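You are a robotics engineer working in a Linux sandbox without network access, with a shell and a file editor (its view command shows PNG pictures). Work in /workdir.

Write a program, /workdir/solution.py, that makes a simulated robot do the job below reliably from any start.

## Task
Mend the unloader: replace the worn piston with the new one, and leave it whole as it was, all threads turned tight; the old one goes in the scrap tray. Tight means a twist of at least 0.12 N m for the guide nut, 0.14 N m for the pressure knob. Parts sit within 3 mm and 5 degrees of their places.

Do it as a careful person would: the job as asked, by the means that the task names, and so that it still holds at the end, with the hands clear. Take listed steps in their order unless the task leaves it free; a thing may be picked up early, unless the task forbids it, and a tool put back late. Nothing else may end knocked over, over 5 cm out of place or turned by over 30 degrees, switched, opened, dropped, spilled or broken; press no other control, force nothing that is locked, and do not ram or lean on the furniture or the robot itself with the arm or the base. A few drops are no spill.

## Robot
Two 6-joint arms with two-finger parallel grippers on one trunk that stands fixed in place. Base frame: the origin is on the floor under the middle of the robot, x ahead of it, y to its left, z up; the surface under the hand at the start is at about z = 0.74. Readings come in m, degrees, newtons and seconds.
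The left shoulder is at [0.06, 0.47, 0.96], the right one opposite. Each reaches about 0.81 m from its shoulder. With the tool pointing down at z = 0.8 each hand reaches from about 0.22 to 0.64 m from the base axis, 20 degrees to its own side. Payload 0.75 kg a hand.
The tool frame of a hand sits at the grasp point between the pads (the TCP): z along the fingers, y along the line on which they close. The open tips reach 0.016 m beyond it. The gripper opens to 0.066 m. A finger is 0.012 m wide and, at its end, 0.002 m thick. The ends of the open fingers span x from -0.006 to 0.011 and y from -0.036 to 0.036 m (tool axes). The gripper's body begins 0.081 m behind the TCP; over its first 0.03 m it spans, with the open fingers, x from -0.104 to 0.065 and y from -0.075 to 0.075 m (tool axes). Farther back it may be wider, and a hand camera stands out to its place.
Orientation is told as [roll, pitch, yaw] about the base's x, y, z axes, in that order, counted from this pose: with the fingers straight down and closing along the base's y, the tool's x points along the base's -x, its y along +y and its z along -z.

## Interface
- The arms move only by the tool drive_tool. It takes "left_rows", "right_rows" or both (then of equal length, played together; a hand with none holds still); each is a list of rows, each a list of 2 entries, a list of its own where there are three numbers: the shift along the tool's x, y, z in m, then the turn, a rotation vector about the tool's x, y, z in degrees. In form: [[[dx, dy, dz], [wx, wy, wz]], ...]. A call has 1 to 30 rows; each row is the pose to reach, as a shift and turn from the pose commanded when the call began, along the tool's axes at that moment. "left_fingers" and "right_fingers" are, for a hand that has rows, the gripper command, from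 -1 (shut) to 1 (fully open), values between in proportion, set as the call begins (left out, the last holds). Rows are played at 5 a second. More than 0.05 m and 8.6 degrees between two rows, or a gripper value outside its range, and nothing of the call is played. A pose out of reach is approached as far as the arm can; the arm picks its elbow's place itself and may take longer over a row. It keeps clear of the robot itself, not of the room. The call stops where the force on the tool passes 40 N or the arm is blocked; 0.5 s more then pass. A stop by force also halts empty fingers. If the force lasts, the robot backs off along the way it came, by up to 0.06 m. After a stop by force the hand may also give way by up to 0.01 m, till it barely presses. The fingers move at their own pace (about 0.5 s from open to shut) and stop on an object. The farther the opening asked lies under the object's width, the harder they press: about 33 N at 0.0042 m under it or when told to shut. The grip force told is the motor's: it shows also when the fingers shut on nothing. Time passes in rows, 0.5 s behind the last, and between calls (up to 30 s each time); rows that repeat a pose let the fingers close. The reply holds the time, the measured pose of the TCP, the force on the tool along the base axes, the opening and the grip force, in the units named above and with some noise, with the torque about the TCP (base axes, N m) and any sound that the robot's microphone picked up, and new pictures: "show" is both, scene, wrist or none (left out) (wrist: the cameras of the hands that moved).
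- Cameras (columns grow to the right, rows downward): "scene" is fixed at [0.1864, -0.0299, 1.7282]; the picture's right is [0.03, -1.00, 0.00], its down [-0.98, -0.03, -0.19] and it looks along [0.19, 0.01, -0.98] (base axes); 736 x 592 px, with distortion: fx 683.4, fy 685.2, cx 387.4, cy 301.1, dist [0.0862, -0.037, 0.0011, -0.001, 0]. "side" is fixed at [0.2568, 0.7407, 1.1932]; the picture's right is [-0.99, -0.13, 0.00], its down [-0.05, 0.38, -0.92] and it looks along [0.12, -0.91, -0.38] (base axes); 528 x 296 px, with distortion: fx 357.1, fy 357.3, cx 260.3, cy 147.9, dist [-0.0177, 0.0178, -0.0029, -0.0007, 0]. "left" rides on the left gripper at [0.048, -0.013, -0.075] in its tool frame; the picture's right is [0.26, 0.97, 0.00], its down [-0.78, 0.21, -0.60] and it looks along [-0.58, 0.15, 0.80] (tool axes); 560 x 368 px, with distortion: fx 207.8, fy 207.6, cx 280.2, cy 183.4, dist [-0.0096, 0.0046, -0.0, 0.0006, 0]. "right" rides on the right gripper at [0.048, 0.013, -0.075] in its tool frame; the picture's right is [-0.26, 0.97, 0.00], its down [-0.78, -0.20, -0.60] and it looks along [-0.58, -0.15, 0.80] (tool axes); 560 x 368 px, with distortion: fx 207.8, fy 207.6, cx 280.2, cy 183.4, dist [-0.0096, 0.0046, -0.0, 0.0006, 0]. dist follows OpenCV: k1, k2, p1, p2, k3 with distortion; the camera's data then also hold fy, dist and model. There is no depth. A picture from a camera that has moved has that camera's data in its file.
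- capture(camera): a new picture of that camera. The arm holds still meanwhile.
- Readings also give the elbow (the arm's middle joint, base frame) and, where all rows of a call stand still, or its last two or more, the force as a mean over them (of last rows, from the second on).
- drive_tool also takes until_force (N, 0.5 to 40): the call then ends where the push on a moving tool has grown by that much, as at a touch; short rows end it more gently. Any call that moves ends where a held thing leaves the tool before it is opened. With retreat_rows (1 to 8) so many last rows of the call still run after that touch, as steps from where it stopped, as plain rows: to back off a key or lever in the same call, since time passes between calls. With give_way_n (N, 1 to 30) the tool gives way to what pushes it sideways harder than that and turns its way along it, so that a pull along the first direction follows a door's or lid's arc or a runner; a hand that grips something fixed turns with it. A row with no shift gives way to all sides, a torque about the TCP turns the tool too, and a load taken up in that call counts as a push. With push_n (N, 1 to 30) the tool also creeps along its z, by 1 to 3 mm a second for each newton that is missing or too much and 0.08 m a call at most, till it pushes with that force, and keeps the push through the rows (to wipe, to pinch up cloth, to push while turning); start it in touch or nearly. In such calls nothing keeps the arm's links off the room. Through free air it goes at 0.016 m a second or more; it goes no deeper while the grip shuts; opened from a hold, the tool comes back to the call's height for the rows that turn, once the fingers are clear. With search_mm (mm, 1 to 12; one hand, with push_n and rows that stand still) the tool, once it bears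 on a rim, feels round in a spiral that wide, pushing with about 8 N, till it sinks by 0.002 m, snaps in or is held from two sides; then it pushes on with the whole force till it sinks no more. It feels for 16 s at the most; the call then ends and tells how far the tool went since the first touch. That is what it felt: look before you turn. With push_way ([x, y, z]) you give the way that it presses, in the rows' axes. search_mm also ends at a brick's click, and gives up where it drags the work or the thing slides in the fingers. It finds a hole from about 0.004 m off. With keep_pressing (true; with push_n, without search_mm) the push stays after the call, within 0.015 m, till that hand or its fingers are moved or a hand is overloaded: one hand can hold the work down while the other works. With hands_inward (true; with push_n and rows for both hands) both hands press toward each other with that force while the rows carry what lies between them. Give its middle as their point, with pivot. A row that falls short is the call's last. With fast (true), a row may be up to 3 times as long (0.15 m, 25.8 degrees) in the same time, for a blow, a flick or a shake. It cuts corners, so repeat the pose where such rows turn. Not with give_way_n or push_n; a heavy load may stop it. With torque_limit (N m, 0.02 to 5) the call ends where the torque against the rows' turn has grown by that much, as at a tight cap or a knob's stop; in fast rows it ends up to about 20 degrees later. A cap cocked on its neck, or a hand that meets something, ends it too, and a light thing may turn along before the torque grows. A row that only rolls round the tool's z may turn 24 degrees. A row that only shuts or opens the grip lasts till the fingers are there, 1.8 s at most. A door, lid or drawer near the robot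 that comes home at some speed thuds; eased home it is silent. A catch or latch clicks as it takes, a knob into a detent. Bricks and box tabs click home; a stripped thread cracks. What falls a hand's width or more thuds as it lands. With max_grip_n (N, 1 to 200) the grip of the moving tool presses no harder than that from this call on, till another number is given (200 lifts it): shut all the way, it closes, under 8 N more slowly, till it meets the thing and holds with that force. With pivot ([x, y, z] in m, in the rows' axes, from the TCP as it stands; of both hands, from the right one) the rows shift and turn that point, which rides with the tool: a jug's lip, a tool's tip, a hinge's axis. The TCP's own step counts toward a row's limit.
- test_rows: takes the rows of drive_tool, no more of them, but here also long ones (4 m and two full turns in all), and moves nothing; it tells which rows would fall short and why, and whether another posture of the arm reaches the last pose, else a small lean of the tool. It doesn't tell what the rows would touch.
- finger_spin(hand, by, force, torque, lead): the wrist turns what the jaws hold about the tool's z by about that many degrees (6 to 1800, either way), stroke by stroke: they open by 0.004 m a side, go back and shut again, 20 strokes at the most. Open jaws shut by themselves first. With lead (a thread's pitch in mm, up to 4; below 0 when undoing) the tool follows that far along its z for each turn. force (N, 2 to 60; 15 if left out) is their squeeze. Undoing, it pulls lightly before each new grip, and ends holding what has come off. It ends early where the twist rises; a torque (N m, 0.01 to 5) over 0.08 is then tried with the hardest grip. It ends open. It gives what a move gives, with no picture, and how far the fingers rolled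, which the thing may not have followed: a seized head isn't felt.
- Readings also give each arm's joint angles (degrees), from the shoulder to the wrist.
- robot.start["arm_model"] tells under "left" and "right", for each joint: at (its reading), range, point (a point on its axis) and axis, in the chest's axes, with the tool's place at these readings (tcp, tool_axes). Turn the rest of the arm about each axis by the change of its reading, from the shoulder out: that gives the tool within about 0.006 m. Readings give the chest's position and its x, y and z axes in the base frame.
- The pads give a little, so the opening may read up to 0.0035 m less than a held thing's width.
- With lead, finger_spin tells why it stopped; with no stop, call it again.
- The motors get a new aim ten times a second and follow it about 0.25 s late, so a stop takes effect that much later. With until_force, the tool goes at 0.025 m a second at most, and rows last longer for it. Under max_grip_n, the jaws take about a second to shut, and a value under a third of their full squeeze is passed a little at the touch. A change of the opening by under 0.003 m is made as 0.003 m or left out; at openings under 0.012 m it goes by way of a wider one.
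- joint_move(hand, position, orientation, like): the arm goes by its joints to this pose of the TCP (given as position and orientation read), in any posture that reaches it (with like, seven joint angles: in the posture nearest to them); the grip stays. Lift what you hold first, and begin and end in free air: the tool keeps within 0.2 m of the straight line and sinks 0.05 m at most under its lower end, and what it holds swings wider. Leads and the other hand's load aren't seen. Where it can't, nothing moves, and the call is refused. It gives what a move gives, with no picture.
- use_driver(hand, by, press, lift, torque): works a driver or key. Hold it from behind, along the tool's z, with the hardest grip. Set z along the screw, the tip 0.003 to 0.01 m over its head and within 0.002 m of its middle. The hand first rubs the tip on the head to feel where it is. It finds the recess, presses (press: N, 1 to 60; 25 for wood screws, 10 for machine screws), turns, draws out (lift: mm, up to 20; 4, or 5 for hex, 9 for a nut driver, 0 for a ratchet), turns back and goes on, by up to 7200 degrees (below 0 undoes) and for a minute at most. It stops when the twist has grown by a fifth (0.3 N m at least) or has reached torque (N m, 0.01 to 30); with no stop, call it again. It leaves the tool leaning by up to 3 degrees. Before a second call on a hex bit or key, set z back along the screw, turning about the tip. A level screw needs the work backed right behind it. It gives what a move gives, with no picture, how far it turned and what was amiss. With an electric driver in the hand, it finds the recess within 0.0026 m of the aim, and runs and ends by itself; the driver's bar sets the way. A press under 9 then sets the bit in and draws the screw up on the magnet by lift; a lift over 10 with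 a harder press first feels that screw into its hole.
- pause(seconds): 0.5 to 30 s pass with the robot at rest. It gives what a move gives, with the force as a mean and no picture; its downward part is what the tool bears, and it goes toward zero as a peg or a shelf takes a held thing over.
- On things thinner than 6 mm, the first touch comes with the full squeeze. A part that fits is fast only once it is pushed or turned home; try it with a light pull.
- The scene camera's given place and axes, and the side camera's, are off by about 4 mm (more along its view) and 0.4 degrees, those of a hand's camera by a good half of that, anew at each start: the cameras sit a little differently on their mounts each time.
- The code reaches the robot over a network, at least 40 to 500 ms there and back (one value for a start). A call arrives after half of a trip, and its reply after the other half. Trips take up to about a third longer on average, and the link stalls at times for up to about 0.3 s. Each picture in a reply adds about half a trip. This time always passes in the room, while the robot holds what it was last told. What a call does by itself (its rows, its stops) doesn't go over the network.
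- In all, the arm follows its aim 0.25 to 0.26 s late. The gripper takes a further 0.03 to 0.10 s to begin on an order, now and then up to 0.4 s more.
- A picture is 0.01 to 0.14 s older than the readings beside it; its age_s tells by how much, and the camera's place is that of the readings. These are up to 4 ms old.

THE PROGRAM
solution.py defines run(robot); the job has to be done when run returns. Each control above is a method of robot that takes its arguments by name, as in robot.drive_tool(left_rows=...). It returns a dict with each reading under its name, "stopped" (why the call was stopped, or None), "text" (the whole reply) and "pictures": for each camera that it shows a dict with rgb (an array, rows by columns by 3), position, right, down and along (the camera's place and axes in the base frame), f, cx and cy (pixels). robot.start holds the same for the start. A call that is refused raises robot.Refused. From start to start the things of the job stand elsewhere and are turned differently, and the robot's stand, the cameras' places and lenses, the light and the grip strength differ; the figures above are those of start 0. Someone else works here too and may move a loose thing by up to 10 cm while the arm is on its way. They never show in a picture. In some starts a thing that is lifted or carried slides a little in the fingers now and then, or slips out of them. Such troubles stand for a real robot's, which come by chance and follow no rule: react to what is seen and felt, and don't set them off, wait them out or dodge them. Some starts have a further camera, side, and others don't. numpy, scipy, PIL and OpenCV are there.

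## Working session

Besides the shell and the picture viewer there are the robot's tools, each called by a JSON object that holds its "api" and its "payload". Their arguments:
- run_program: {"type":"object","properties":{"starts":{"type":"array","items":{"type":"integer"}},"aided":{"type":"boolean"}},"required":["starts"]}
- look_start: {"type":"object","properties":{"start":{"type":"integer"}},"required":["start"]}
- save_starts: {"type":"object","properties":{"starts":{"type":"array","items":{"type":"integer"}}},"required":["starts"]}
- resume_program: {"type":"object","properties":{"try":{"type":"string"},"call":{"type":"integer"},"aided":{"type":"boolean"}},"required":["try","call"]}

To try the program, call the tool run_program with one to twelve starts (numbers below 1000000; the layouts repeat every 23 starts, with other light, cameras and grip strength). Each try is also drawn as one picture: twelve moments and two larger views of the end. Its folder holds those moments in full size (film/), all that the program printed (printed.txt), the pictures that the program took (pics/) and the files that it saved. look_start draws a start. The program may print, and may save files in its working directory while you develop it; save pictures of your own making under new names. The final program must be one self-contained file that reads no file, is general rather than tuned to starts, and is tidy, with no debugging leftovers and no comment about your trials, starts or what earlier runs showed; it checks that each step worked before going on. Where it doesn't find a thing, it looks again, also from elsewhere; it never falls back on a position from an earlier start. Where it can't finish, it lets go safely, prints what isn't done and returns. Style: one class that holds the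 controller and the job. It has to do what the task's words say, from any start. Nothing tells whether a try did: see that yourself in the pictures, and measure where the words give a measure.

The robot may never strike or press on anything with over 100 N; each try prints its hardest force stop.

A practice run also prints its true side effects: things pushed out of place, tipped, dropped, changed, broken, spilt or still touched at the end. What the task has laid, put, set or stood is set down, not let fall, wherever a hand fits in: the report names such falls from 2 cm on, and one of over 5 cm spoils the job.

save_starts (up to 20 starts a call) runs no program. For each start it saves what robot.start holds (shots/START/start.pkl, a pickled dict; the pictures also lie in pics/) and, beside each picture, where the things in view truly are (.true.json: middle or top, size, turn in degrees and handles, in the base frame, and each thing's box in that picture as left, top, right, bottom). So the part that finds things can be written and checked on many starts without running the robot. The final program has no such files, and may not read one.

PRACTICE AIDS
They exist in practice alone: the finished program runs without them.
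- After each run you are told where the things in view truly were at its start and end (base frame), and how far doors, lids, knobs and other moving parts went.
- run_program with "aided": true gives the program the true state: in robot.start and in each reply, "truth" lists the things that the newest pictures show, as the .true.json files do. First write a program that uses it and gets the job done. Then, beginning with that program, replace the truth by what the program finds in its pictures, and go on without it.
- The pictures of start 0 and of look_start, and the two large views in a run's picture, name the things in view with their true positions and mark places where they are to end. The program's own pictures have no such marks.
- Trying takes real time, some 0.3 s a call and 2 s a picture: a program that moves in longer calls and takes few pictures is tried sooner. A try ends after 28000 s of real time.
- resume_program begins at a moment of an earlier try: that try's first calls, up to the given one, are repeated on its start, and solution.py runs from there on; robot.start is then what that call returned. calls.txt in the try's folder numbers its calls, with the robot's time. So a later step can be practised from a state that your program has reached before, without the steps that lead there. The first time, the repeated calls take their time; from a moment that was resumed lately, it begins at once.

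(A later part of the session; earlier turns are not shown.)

```bash
cd /workdir; grep -v "settle (0)\|travel" runs/018_start46/dev.txt | cut -c1-210
```

```text
[3 8s] survey valve [436.7 -68. ] 0.2 tray [-54.3 215.9  -0. ] true [-55. 216.] yaw -81.0 tilt 0 z [ 0. 26.] [('pressure knob', '[0. 0.] yaw -90.0 tilt 0 z [ 52. 118.]'), ('new piston', '[-108.  -80.] yaw -164.
[3 8s] search (0)  est [-108.7  -80.    -0. ] yaw -0 tilt 0.0 true [-108.  -80.] yaw -164.0 tilt 0 z [ 0. 64.]
[3 8s] > take_off pressure knob real 16
[5 20s]   sight_valve (1) = 0.0153 tcp [-39.5 -47.2 176.7] tilt [-0.1  0. ] yaw 47 j6 -0 el 73 open 65.9/0N Fz -0 Mz 0.06
[7 24s]   sight_valve (1) = 0.0123 tcp [  0.9 -47.9 156.8] tilt [-0.4  5.3] yaw 92 j6 -51 el 69 open 65.9/0N Fz -0 Mz 0.00
[9 29s]   sight_valve (1) = 0.0073 tcp [-54.    0.3 157. ] tilt [4.7 0.2] yaw 2 j6 52 el 70 open 65.9/0N Fz -1 Mz -0.01
[11 33s]   sight_valve (1) = 0.0036 tcp [-55.  -54.9 127.2] tilt [7.  8.1] yaw 47 j6 -0 el 94 open 65.9/0N Fz 0 Mz -0.03
[13 36s]   sight_valve (1) = 0.0005 tcp [  0.1  -1.  148.6] tilt [-0.2 -0.5] yaw 47 j6 -0 el 50 open 65.9/0N Fz -1 Mz -0.01
[17 44s]    settle (1)  tcp [-0.2  0.3 73.8] tilt [-0.2 -0.1] yaw -118 j6 165 el 57 open 56.1/0N Fz -2 Mz 0.00
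[18 45s]   regrip (4)  tcp [-0.7  0.5 73.8] tilt [-0.2  0.1] yaw -118 j6 165 el 57 open 40.1/19N Fz 1 Mz -0.02
[24 58s]    settle (3)  tcp [ 0.1  0.2 77.5] tilt [0.1 0.1] yaw -118 j6 165 el 57 open 56.3/0N Fz -1 Mz 0.01
[25 60s]   regrip (6)  tcp [-0.8  0.8 77.7] tilt [0. 0.] yaw -118 j6 165 el 57 open 40.1/19N Fz -0 Mz 0.01
[33 76s]    settle (5)  tcp [-0.4  0.3 77.8] tilt [0. 0.] yaw -118 j6 164 el 57 open 56.1/0N Fz -1 Mz -0.04
[34 78s]   regrip (8)  tcp [-0.5  1.2 78.9] tilt [-0.1  0.1] yaw -117 j6 164 el 57 open 39.9/19N Fz -1 Mz -0.05
[40 91s]    settle (3)  tcp [ 0.   0.7 78.5] tilt [0.1 0.1] yaw -118 j6 164 el 57 open 56.7/0N Fz -0 Mz -0.01
[41 93s]   regrip (6)  tcp [-0.5  1.1 78.5] tilt [0.  0.2] yaw -118 j6 164 el 57 open 39.7/19N Fz -0 Mz -0.03
[47 105s]    settle (3)  tcp [ 0.2  0.1 80.8] tilt [-0.1 -0. ] yaw -118 j6 164 el 56 open 56.5/0N Fz 0 Mz 0.00
[48 107s]   regrip (6)  tcp [-0.8  0.6 81.1] tilt [-0.2 -0.1] yaw -118 j6 164 el 56 open 39.5/18N Fz 0 Mz 0.02
[51 114s]  unscrew (48)  tcp [ 0.9  1.  81.4] tilt [0.3 0.1] yaw 47 j6 -0 el 56 open 56.5/0N Fz 1 Mz -0.04
[51 114s]  > bring pressure knob table real 131
[51 114s]   plan (0) = (right 0.0000 table [310. -68. 740.]) tcp [ 0.9  1.  81.4] tilt [0.3 0.1] yaw 47 j6 -0 el 56 open 56.5/0N Fz 1 Mz -0.04
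[53 117s]    settle (1)  tcp [ 0.3  0.4 82. ] tilt [-0.  0.] yaw 47 j6 -0 el 56 open 56.5/0N Fz -1 Mz -0.04
[56 123s]   pick (5)  tcp [ -0.4   0.6 139.4] tilt [-0.1 -0.2] yaw 47 j6 -0 el 51 open 39.9/33N Fz 0 Mz -0.04
[60 129s]    check_hold (1) = fit n120 0.96 x[-0.7 -0.1 -0.1 -0.4 -0.7  0. ] est [-126.7   -0.4   46.8] yaw 58 tilt 1.0 true [-126.    0.] yaw 122.0 tilt 0 z [ 47. 113.]
[62 134s]    sink (1) = 0.0003 tcp [-125.7    0.    24.5] tilt [-0.8 -0.4] yaw 58 j6 -1 el 86 open 39.9/33N Fz 0 Mz 0.02
[63 135s]   put (7)  tcp [-125.4    0.3   25.1] tilt [-0.8 -0.5] yaw 58 j6 -1 el 86 open 56.9/0N Fz 1 Mz -0.01
[63 135s]  bring (12)  tcp [-125.4    0.3   25.1] tilt [-0.8 -0.5] yaw 58 j6 -1 el 86 open 56.9/0N Fz 1 Mz -0.01
[63 135s] take_off (60)  tcp [-125.4    0.3   25.1] tilt [-0.8 -0.5] yaw 58 j6 -1 el 86 open 56.9/0N Fz 1 Mz -0.01
[63 135s] > take_off spring real 160
[63 135s]  > bring spring table real 160
[63 135s]   plan (0) = (right 0.0000 table [ 462. -198.  740.]) tcp [-125.4    0.3   25.1] tilt [-0.8 -0.5] yaw 58 j6 -1 el 86 open 56.9/0N Fz 1 Mz -0.01
[69 147s]    settle (3)  tcp [  0.1   0.1 104.6] tilt [-0.  -0.1] yaw 47 j6 -0 el 55 open 37.0/0N Fz -1 Mz -0.01
[71 151s]   pick (8)  tcp [ -1.7  -1.1 138.1] tilt [-0.1 -0.1] yaw 47 j6 -0 el 52 open 19.9/14N Fz 0 Mz 0.01
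[74 156s]    check_hold (1) = fit n29 0.63 x[ 1.2  0.1 -3.2  0.1 -1.4  0. ] est [  25.  -128.8   44.4] yaw 34 tilt 1.7 true [  26. -130.] yaw -103.0 tilt 1 z [47. 79.]
[76 160s]    sink (1) = -0.0024 tcp [  24.4 -130.    26.4] tilt [-1.2 -1. ] yaw 34 j6 0 el 81 open 19.9/13N Fz -1 Mz 0.01
[77 162s]   put (6)  tcp [  24.3 -129.7   26.3] tilt [-1.2 -0.9] yaw 34 j6 0 el 81 open 37.0/0N Fz 0 Mz 0.03
[77 162s]  bring (14)  tcp [  24.3 -129.7   26.3] tilt [-1.2 -0.9] yaw 34 j6 0 el 81 open 37.0/0N Fz 0 Mz 0.03
[77 162s] take_off (14)  tcp [  24.3 -129.7   26.3] tilt [-1.2 -0.9] yaw 34 j6 0 el 81 open 37.0/0N Fz 0 Mz 0.03
[77 162s] > take_off guide nut real 190
[87 179s]    settle (5)  tcp [ 0.5  0.  85. ] tilt [0. 0.] yaw -119 j6 166 el 56 open 39.9/0N Fz -1 Mz -0.02
[88 181s]   regrip (8)  tcp [-0.6  0.5 85.1] tilt [-0.1 -0. ] yaw -119 j6 166 el 56 open 23.3/18N Fz 0 Mz 0.04
[93 192s]    settle (2)  tcp [ 0.1  0.2 85.5] tilt [0.1 0.2] yaw -88 j6 135 el 57 open 40.3/0N Fz -2 Mz -0.04
[94 194s]   regrip (5)  tcp [-0.8  0.6 85.7] tilt [-0.   0.1] yaw -88 j6 134 el 57 open 23.3/18N Fz 0 Mz -0.02
[103 212s]    settle (6)  tcp [ 1.6  0.4 88.3] tilt [0.2 0.3] yaw -88 j6 134 el 56 open 40.3/0N Fz 0 Mz -0.06
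[104 214s]   regrip (9)  tcp [-0.8  1.  87.9] tilt [-0.  0.] yaw -88 j6 134 el 56 open 23.3/18N Fz -1 Mz 0.06
[111 228s]    settle (4)  tcp [ 0.1 -0.6 87.1] tilt [-0.  0.] yaw -88 j6 135 el 56 open 40.3/0N Fz -1 Mz -0.02
[112 230s]   regrip (7)  tcp [-0.5 -0.7 88.3] tilt [-0.2 -0.1] yaw -88 j6 135 el 56 open 23.5/19N Fz 0 Mz 0.00
[115 237s]  unscrew (38)  tcp [ 0.7  1.6 90.1] tilt [0.3 0.2] yaw 92 j6 -45 el 56 open 40.3/0N Fz 0 Mz 0.00
[115 237s]  > bring guide nut table real 270
[115 237s]   plan (0) = (right 0.0000 table [320.  14. 740.]) tcp [ 0.7  1.6 90.1] tilt [0.3 0.2] yaw 92 j6 -45 el 56 open 40.3/0N Fz 0 Mz 0.00
[119 246s]   pick (4)  tcp [ -0.6   0.5 135.7] tilt [-0. -0.] yaw 31 j6 16 el 52 open 23.1/33N Fz -0 Mz -0.02
[122 251s]    check_hold (1) = fit n16 0.31 x[-0.2  0.  -0.4 -0.  -0.1  0. ] est [-116.1   81.2   46.6] yaw 62 tilt 0.3 true [-116.   81.] yaw 92.0 tilt 0 z [47. 64.]
[124 255s]    sink (1) = -0.0002 tcp [-115.7   82.6   23.6] tilt [0.3 0.3] yaw 62 j6 -0 el 60 open 23.1/33N Fz 1 Mz 0.03
[125 256s]   put (6)  tcp [-115.8   82.4   23.5] tilt [0.2 0.2] yaw 62 j6 -0 el 60 open 40.1/0N Fz -0 Mz 0.00
[125 256s]  bring (10)  tcp [-115.8   82.4   23.5] tilt [0.2 0.2] yaw 62 j6 -0 el 60 open 40.1/0N Fz -0 Mz 0.00
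[125 256s] take_off (48)  tcp [-115.8   82.4   23.5] tilt [0.2 0.2] yaw 62 j6 -0 el 60 open 40.1/0N Fz -0 Mz 0.00
[125 256s] > bring worn piston tray real 291
[125 256s]  plan (0) = (right 0.3491 tray [354. 106. 744.]) tcp [-115.8   82.4   23.5] tilt [0.2 0.2] yaw 62 j6 -0 el 60 open 40.1/0N Fz -0 Mz 0.00
[132 270s]   settle (4)  tcp [-2.1 -2.  98.1] tilt [13.3 14.3] yaw 47 j6 -1 el 84 open 26.0/0N Fz 0 Mz -0.05
[134 274s]  pick (9)  tcp [ -2.5  -1.9 130.8] tilt [13.2 14.5] yaw 47 j6 -1 el 82 open 8.6/34N Fz -1 Mz -0.02
[137 279s]   check_hold (1) = fit n58 0.81 x[ 0.7  0.1 -0.1  0.2 -1.8  0. ] est [-83.4 175.6  44.1] yaw 63 tilt 1.8 true [-83. 175.] yaw -74.0 tilt 1 z [ 45. 110.]
[138 279s]   check_tray (1)  tcp [-84.7 172.3 102.3] tilt [ 8.7 17.5] yaw 63 j6 -1 el 43 open 8.6/33N Fz -1 Mz 0.03
[140 284s]   sink (1) = -0.0012 tcp [-82.3 172.6  61.1] tilt [ 8.5 16.1] yaw 63 j6 -0 el 41 open 8.6/33N Fz 0 Mz -0.01
[141 285s]  put (7)  tcp [-82.4 172.4  61.1] tilt [ 8.4 16. ] yaw 63 j6 -0 el 41 open 25.6/0N Fz 0 Mz -0.02
[141 285s] bring (16)  tcp [-82.4 172.4  61.1] tilt [ 8.4 16. ] yaw 63 j6 -0 el 41 open 25.6/0N Fz 0 Mz -0.02
[141 285s] > fit_part new piston real 318
[141 285s]  > bring new piston valve real 318
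[141 285s]   plan (0) = (right 0.0000 valve [436.7 -68.  780. ]) tcp [-82.4 172.4  61.1] tilt [ 8.4 16. ] yaw 63 j6 -0 el 41 open 25.6/0N Fz 0 Mz -0.02
[144 290s]    locate (1)  est [-107.   -80.3   -0. ] yaw -0 tilt 0.0 true [-108.  -80.] yaw -164.0 tilt 0 z [ 0. 64.]
[149 299s]    settle (4)  tcp [-107.6  -80.4   58.2] tilt [-0.1  0.1] yaw 50 j6 -1 el 102 open 25.6/0N Fz 0 Mz -0.02
[151 300s]    check_hold (1) = fit n59 0.83 x[-0.2  0.1 -0.   0.  -0.  -0. ] est [-107.4  -80.2   -0. ] yaw 50 tilt 0.0 true [-107.  -80.] yaw -164.0 tilt 1 z [ 0. 64.]
[152 303s]   pick (11)  tcp [-108.4  -82.3   86.9] tilt [ 0.1 -0.1] yaw 50 j6 -0 el 102 open 8.8/33N Fz -1 Mz -0.06
[155 308s]    check_hold (1) = fit n46 0.68 x[ 0.2 -0.3  0.4  0.1 -1.1  0. ] est [ 1.5  0.7 77.2] yaw 47 tilt 0.9 true [2. 0.] yaw -167.0 tilt 1 z [ 77. 142.]
[157 311s]    settle (2)  tcp [  0.6   0.7 129.8] tilt [-0.5 -0.6] yaw 47 j6 -0 el 51 open 8.8/34N Fz 2 Mz -0.02
[160 317s]    sink (3) = -0.0001 tcp [ 1.   1.9 97.6] tilt [-0.4 -0.5] yaw 47 j6 -0 el 53 open 8.8/33N Fz 3 Mz 0.01
[161 319s]   put (9)  tcp [ 0.9  1.8 97.6] tilt [-0.4 -0.5] yaw 47 j6 -0 el 53 open 25.8/0N Fz 0 Mz -0.03
[161 319s]  bring (20)  tcp [ 0.9  1.8 97.6] tilt [-0.4 -0.5] yaw 47 j6 -0 el 53 open 25.8/0N Fz 0 Mz -0.03
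[161 319s] fit_part (20)  tcp [ 0.9  1.8 97.6] tilt [-0.4 -0.5] yaw 47 j6 -0 el 53 open 25.8/0N Fz 0 Mz -0.03
[161 319s] > fit_part guide nut real 358
[161 319s]  > bring guide nut valve real 358
[161 319s]   plan (0) = (right 0.0000 valve [436.7 -68.  805. ]) tcp [ 0.9  1.8 97.6] tilt [-0.4 -0.5] yaw 47 j6 -0 el 53 open 25.8/0N Fz 0 Mz -0.03
[165 326s]    locate (1)  est [-114.9   81.8    0. ] yaw 92 tilt 0.0 true [-115.   83.] yaw 91.0 tilt 0 z [ 0. 17.]
[169 333s]    settle (3)  tcp [-114.4   82.2   23. ] tilt [0.1 0.1] yaw 32 j6 30 el 59 open 40.7/0N Fz 0 Mz -0.04
[171 334s]    check_hold (1) = fit n59 1.00 x[-0.8 -0.   0.1 -0.   0.   0. ] est [-115.5   81.3    0.1] yaw 32 tilt 0.0 true [-115.   82.] yaw 92.0 tilt 0 z [ 0. 17.]
[172 337s]   pick (11)  tcp [-115.4   80.8   48.3] tilt [-0.1 -0.1] yaw 32 j6 29 el 59 open 26.7/33N Fz -2 Mz 0.03
[175 342s]    check_hold (1) = fit n42 0.91 x[-0.3 -0.   0.3 -0.  -0.2  0. ] est [ -0.4  -0.3 112.1] yaw 47 tilt 0.3 true [1. 0.] yaw 107.0 tilt 0 z [112. 129.]
[176 344s]    settle (1)  tcp [  1.4   1.7 131.1] tilt [-0.5  0. ] yaw 47 j6 -0 el 51 open 26.7/33N Fz -2 Mz 0.00
[178 348s]    sink (2) = 0.0372 tcp [  3.8   3.9 124.6] tilt [0.5 0.7] yaw 47 j6 -0 el 52 open 26.7/33N Fz 5 Mz 0.02
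[181 353s]    settle (2)  tcp [  3.5   0.8 131. ] tilt [-0.1  0. ] yaw 47 j6 -1 el 51 open 26.7/33N Fz -1 Mz -0.03
[187 365s]    sink (6) = -0.0003 tcp [ 1.6  2.8 87.2] tilt [-0.2 -0. ] yaw 47 j6 -1 el 54 open 26.5/33N Fz -2 Mz 0.02
[188 367s]   put (16)  tcp [ 1.6  3.  88.1] tilt [-0.2 -0. ] yaw 47 j6 -0 el 54 open 40.5/0N Fz -0 Mz -0.01
[188 367s]  bring (27)  tcp [ 1.6  3.  88.1] tilt [-0.2 -0. ] yaw 47 j6 -0 el 54 open 40.5/0N Fz -0 Mz -0.01
[192 373s]    settle (1)  tcp [ 0.5  0.2 89. ] tilt [0.2 0. ] yaw 167 j6 -120 el 56 open 40.5/0N Fz -2 Mz 0.02
[197 380s]    settle (2)  tcp [ 0.2  0.4 88.8] tilt [0.2 0.1] yaw 147 j6 -100 el 56 open 40.7/0N Fz -0 Mz 0.00
[198 382s]   regrip (9)  tcp [ 2.  -1.5 88.8] tilt [ 0.3 -0.1] yaw 146 j6 -100 el 56 open 23.5/19N Fz 3 Mz 0.01
[203 394s]    settle (2)  tcp [ 0.3  0.6 88.7] tilt [0.  0.1] yaw -179 j6 -135 el 56 open 40.3/0N Fz 1 Mz -0.04
[204 396s]   regrip (5)  tcp [ 0.8  0.3 88.8] tilt [0.1 0. ] yaw -179 j6 -135 el 56 open 23.3/18N Fz 0 Mz -0.01
[212 414s]    settle (5)  tcp [-0.5  0.7 85.9] tilt [0.1 0. ] yaw -179 j6 -134 el 56 open 40.3/0N Fz -1 Mz -0.01
[213 416s]   regrip (8)  tcp [-0.7  0.5 85.2] tilt [0. 0.] yaw -179 j6 -135 el 57 open 23.3/19N Fz -0 Mz -0.01
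[218 430s]    settle (2)  tcp [-0.7  0.2 85.6] tilt [-0.2  0.1] yaw -179 j6 -135 el 56 open 40.3/0N Fz -1 Mz -0.02
[219 431s]   regrip (5)  tcp [-0.6  0.5 85.7] tilt [-0.2  0.1] yaw -179 j6 -135 el 56 open 23.5/18N Fz 0 Mz -0.01
[220 431s]      >> drive_tool stopped in row 11 (right hand): the torque grew by the amount asked; the commanded pose is now the measured one
[228 444s]   tighten (8) = True tcp [-0.8  0.3 85.3] tilt [ 0.  -0.1] yaw -55 j6 101 el 56 open 23.1/32N Fz 1 Mz -0.17
[230 446s]  screw_on (42) = (19.0238 True) tcp [-1.6  0.5 84.1] tilt [-0.1  0.2] yaw 6 j6 40 el 57 open 40.1/0N Fz -0 Mz 0.00
[230 446s] fit_part (69)  tcp [-1.6  0.5 84.1] tilt [-0.1  0.2] yaw 6 j6 40 el 57 open 40.1/0N Fz -0 Mz 0.00
[230 446s] > fit_part spring real 508
[230 446s]  > bring spring valve real 508
[230 446s]   plan (0) = (right 0.0000 valve [436.7 -68.  819. ]) tcp [-1.6  0.5 84.1] tilt [-0.1  0.2] yaw 6 j6 40 el 57 open 40.1/0N Fz -0 Mz 0.00
[234 453s]    locate (1)  est [  24.2 -131.1   -0. ] yaw 34 tilt 0.0 true [  25. -131.] yaw -103.0 tilt 0 z [ 0. 32.]
[237 458s]    check_hold (1) = fit n27 0.56 x[-1.1  0.5 -0.1 -0.  -0.  -0. ] est [  22.6 -130.7   -0.1] yaw 34 tilt 0.0 true [  25. -131.] yaw -102.0 tilt 0 z [ 0. 32.]
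[238 460s]   pick (8)  tcp [  24.1 -130.3   55.6] tilt [-0.1  0.2] yaw 34 j6 -0 el 83 open 19.9/13N Fz -1 Mz -0.04
[241 465s]    check_hold (1) = fit n28 0.58 x[ 0.1  0.1 -0.4 -0.1  0.2  0. ] est [ -1.6  -0.3 115.6] yaw 47 tilt 0.7 true [1. 0.] yaw -89.0 tilt 0 z [117. 149.]
[247 475s]    settle (6)  tcp [  1.   -0.2 135. ] tilt [-0.1  0.3] yaw 47 j6 -0 el 52 open 19.9/12N Fz -1 Mz 0.01
[250 481s]    sink (3) = -0.0010 tcp [  1.2   1.3 106. ] tilt [-0.1  0.3] yaw 47 j6 -0 el 54 open 19.9/13N Fz 6 Mz 0.00
[251 483s]   put (13)  tcp [  1.    1.3 106.1] tilt [-0.1  0.3] yaw 47 j6 -0 el 54 open 37.0/0N Fz -0 Mz -0.02
[251 483s]  bring (21)  tcp [  1.    1.3 106.1] tilt [-0.1  0.3] yaw 47 j6 -0 el 54 open 37.0/0N Fz -0 Mz -0.02
[251 483s] fit_part (21)  tcp [  1.    1.3 106.1] tilt [-0.1  0.3] yaw 47 j6 -0 el 54 open 37.0/0N Fz -0 Mz -0.02
[251 483s] > fit_part pressure knob real 556
[251 483s]  > bring pressure knob valve real 556
[251 483s]   plan (0) = (right 0.0000 valve [436.7 -68.  798. ]) tcp [  1.    1.3 106.1] tilt [-0.1  0.3] yaw 47 j6 -0 el 54 open 37.0/0N Fz -0 Mz -0.02
[254 488s]    locate (1)  est [-125.2   -1.4   -0. ] yaw 58 tilt 0.0 true [-126.    0.] yaw 121.0 tilt 0 z [ 0. 66.]
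[261 500s]    settle (6)  tcp [-124.9    0.2   23.3] tilt [0.2 0.2] yaw 58 j6 -0 el 87 open 56.9/0N Fz -1 Mz 0.02
[263 502s]    check_hold (1) = fit n105 0.82 x[-0.5 -0.1 -0.3 -0.  -0.   0. ] est [-126.    -1.6   -0.3] yaw 58 tilt 0.0 true [-125.   -1.] yaw 121.0 tilt 0 z [ 0. 66.]
[264 504s]   pick (13)  tcp [-125.4    0.1   51.7] tilt [-0.   0.1] yaw 58 j6 -0 el 87 open 39.9/33N Fz -1 Mz -0.04
[267 509s]    check_hold (1) = fit n85 0.67 x[ 0.1 -0.2 -0.4 -0.2  0.6 -0. ] est [  0.5  -0.9 120.9] yaw 47 tilt 1.1 true [1. 0.] yaw 110.0 tilt 1 z [122. 189.]
[273 519s]    settle (6)  tcp [  0.3   2.1 141.2] tilt [0.4 0.9] yaw 47 j6 -0 el 52 open 39.9/33N Fz -0 Mz -0.02
[281 535s]    sink (8) = -0.0002 tcp [ 0.5  1.8 81.7] tilt [0.9 1.3] yaw 47 j6 -0 el 58 open 39.9/32N Fz 7 Mz -0.01
[282 536s]   put (18)  tcp [ 0.5  1.8 81.7] tilt [0.9 1.3] yaw 47 j6 -0 el 58 open 56.7/0N Fz 0 Mz -0.03
[282 536s]  bring (31)  tcp [ 0.5  1.8 81.7] tilt [0.9 1.3] yaw 47 j6 -0 el 58 open 56.7/0N Fz 0 Mz -0.03
[286 543s]    settle (1)  tcp [ 0.4 -0.  82.5] tilt [0.1 0. ] yaw -149 j6 -165 el 57 open 56.7/0N Fz -0 Mz -0.04
[287 544s]   regrip (4)  tcp [-0.3  0.7 82.3] tilt [0.1 0. ] yaw -149 j6 -164 el 57 open 39.5/18N Fz 0 Mz -0.04
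[291 556s]    settle (1)  tcp [-0.2  0.6 80.6] tilt [0.3 0.2] yaw -149 j6 -164 el 57 open 56.5/0N Fz 0 Mz 0.02
[292 558s]   regrip (4)  tcp [-0.1  0.8 80.6] tilt [0.3 0.2] yaw -149 j6 -164 el 57 open 39.5/18N Fz 0 Mz -0.05
[296 570s]   regrip (3)  tcp [-0.7  0.2 79.2] tilt [0.2 0. ] yaw -149 j6 -165 el 57 open 39.7/18N Fz 1 Mz 0.01
[301 584s]    settle (2)  tcp [-0.4  0.4 76.7] tilt [-0.  -0.1] yaw -149 j6 -165 el 57 open 56.7/0N Fz 1 Mz 0.00
[302 586s]   regrip (5)  tcp [-0.5  0.9 76.3] tilt [0.  0.1] yaw -148 j6 -165 el 57 open 39.7/18N Fz 0 Mz 0.04
[306 596s]   regrip (3)  tcp [-0.6  0.7 75.2] tilt [0.1 0.1] yaw -149 j6 -164 el 57 open 39.9/18N Fz 0 Mz -0.06
[307 596s]      >> drive_tool stopped in row 7 (right hand): the torque grew by the amount asked; the commanded pose is now the measured one
[317 609s]   tighten (10) = True tcp [-0.9 -2.1 74.6] tilt [-0.1 -0.5] yaw 81 j6 -34 el 57 open 39.9/32N Fz 3 Mz -0.12
[319 612s]  screw_on (37) = (24.9873 True) tcp [-0.8 -0.9 74.7] tilt [-0.1 -0.2] yaw 48 j6 -1 el 57 open 56.7/0N Fz 0 Mz -0.01
[319 612s] fit_part (68)  tcp [-0.8 -0.9 74.7] tilt [-0.1 -0.2] yaw 48 j6 -1 el 57 open 56.7/0N Fz 0 Mz -0.01
[319 612s] > inspect real 712
[322 619s]  survey valve [436.7 -68. ] 0.2 tray [-54.3 215.9  -0. ] true [-55. 216.] yaw -81.0 tilt 0 z [ 0. 26.] [('pressure knob', '[0. 0.] yaw 110.0 tilt 0 z [ 52. 118.]'), ('guide nut', '[0. 0.] yaw 95.0 ti
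[322 619s] inspect (3)  tcp [-156.9 -354.5  308.7] tilt [0.2 1.2] yaw 1 j6 10 el 116 open 56.7/0N Fz -2 Mz 0.00
[322 619s] end real 720
```

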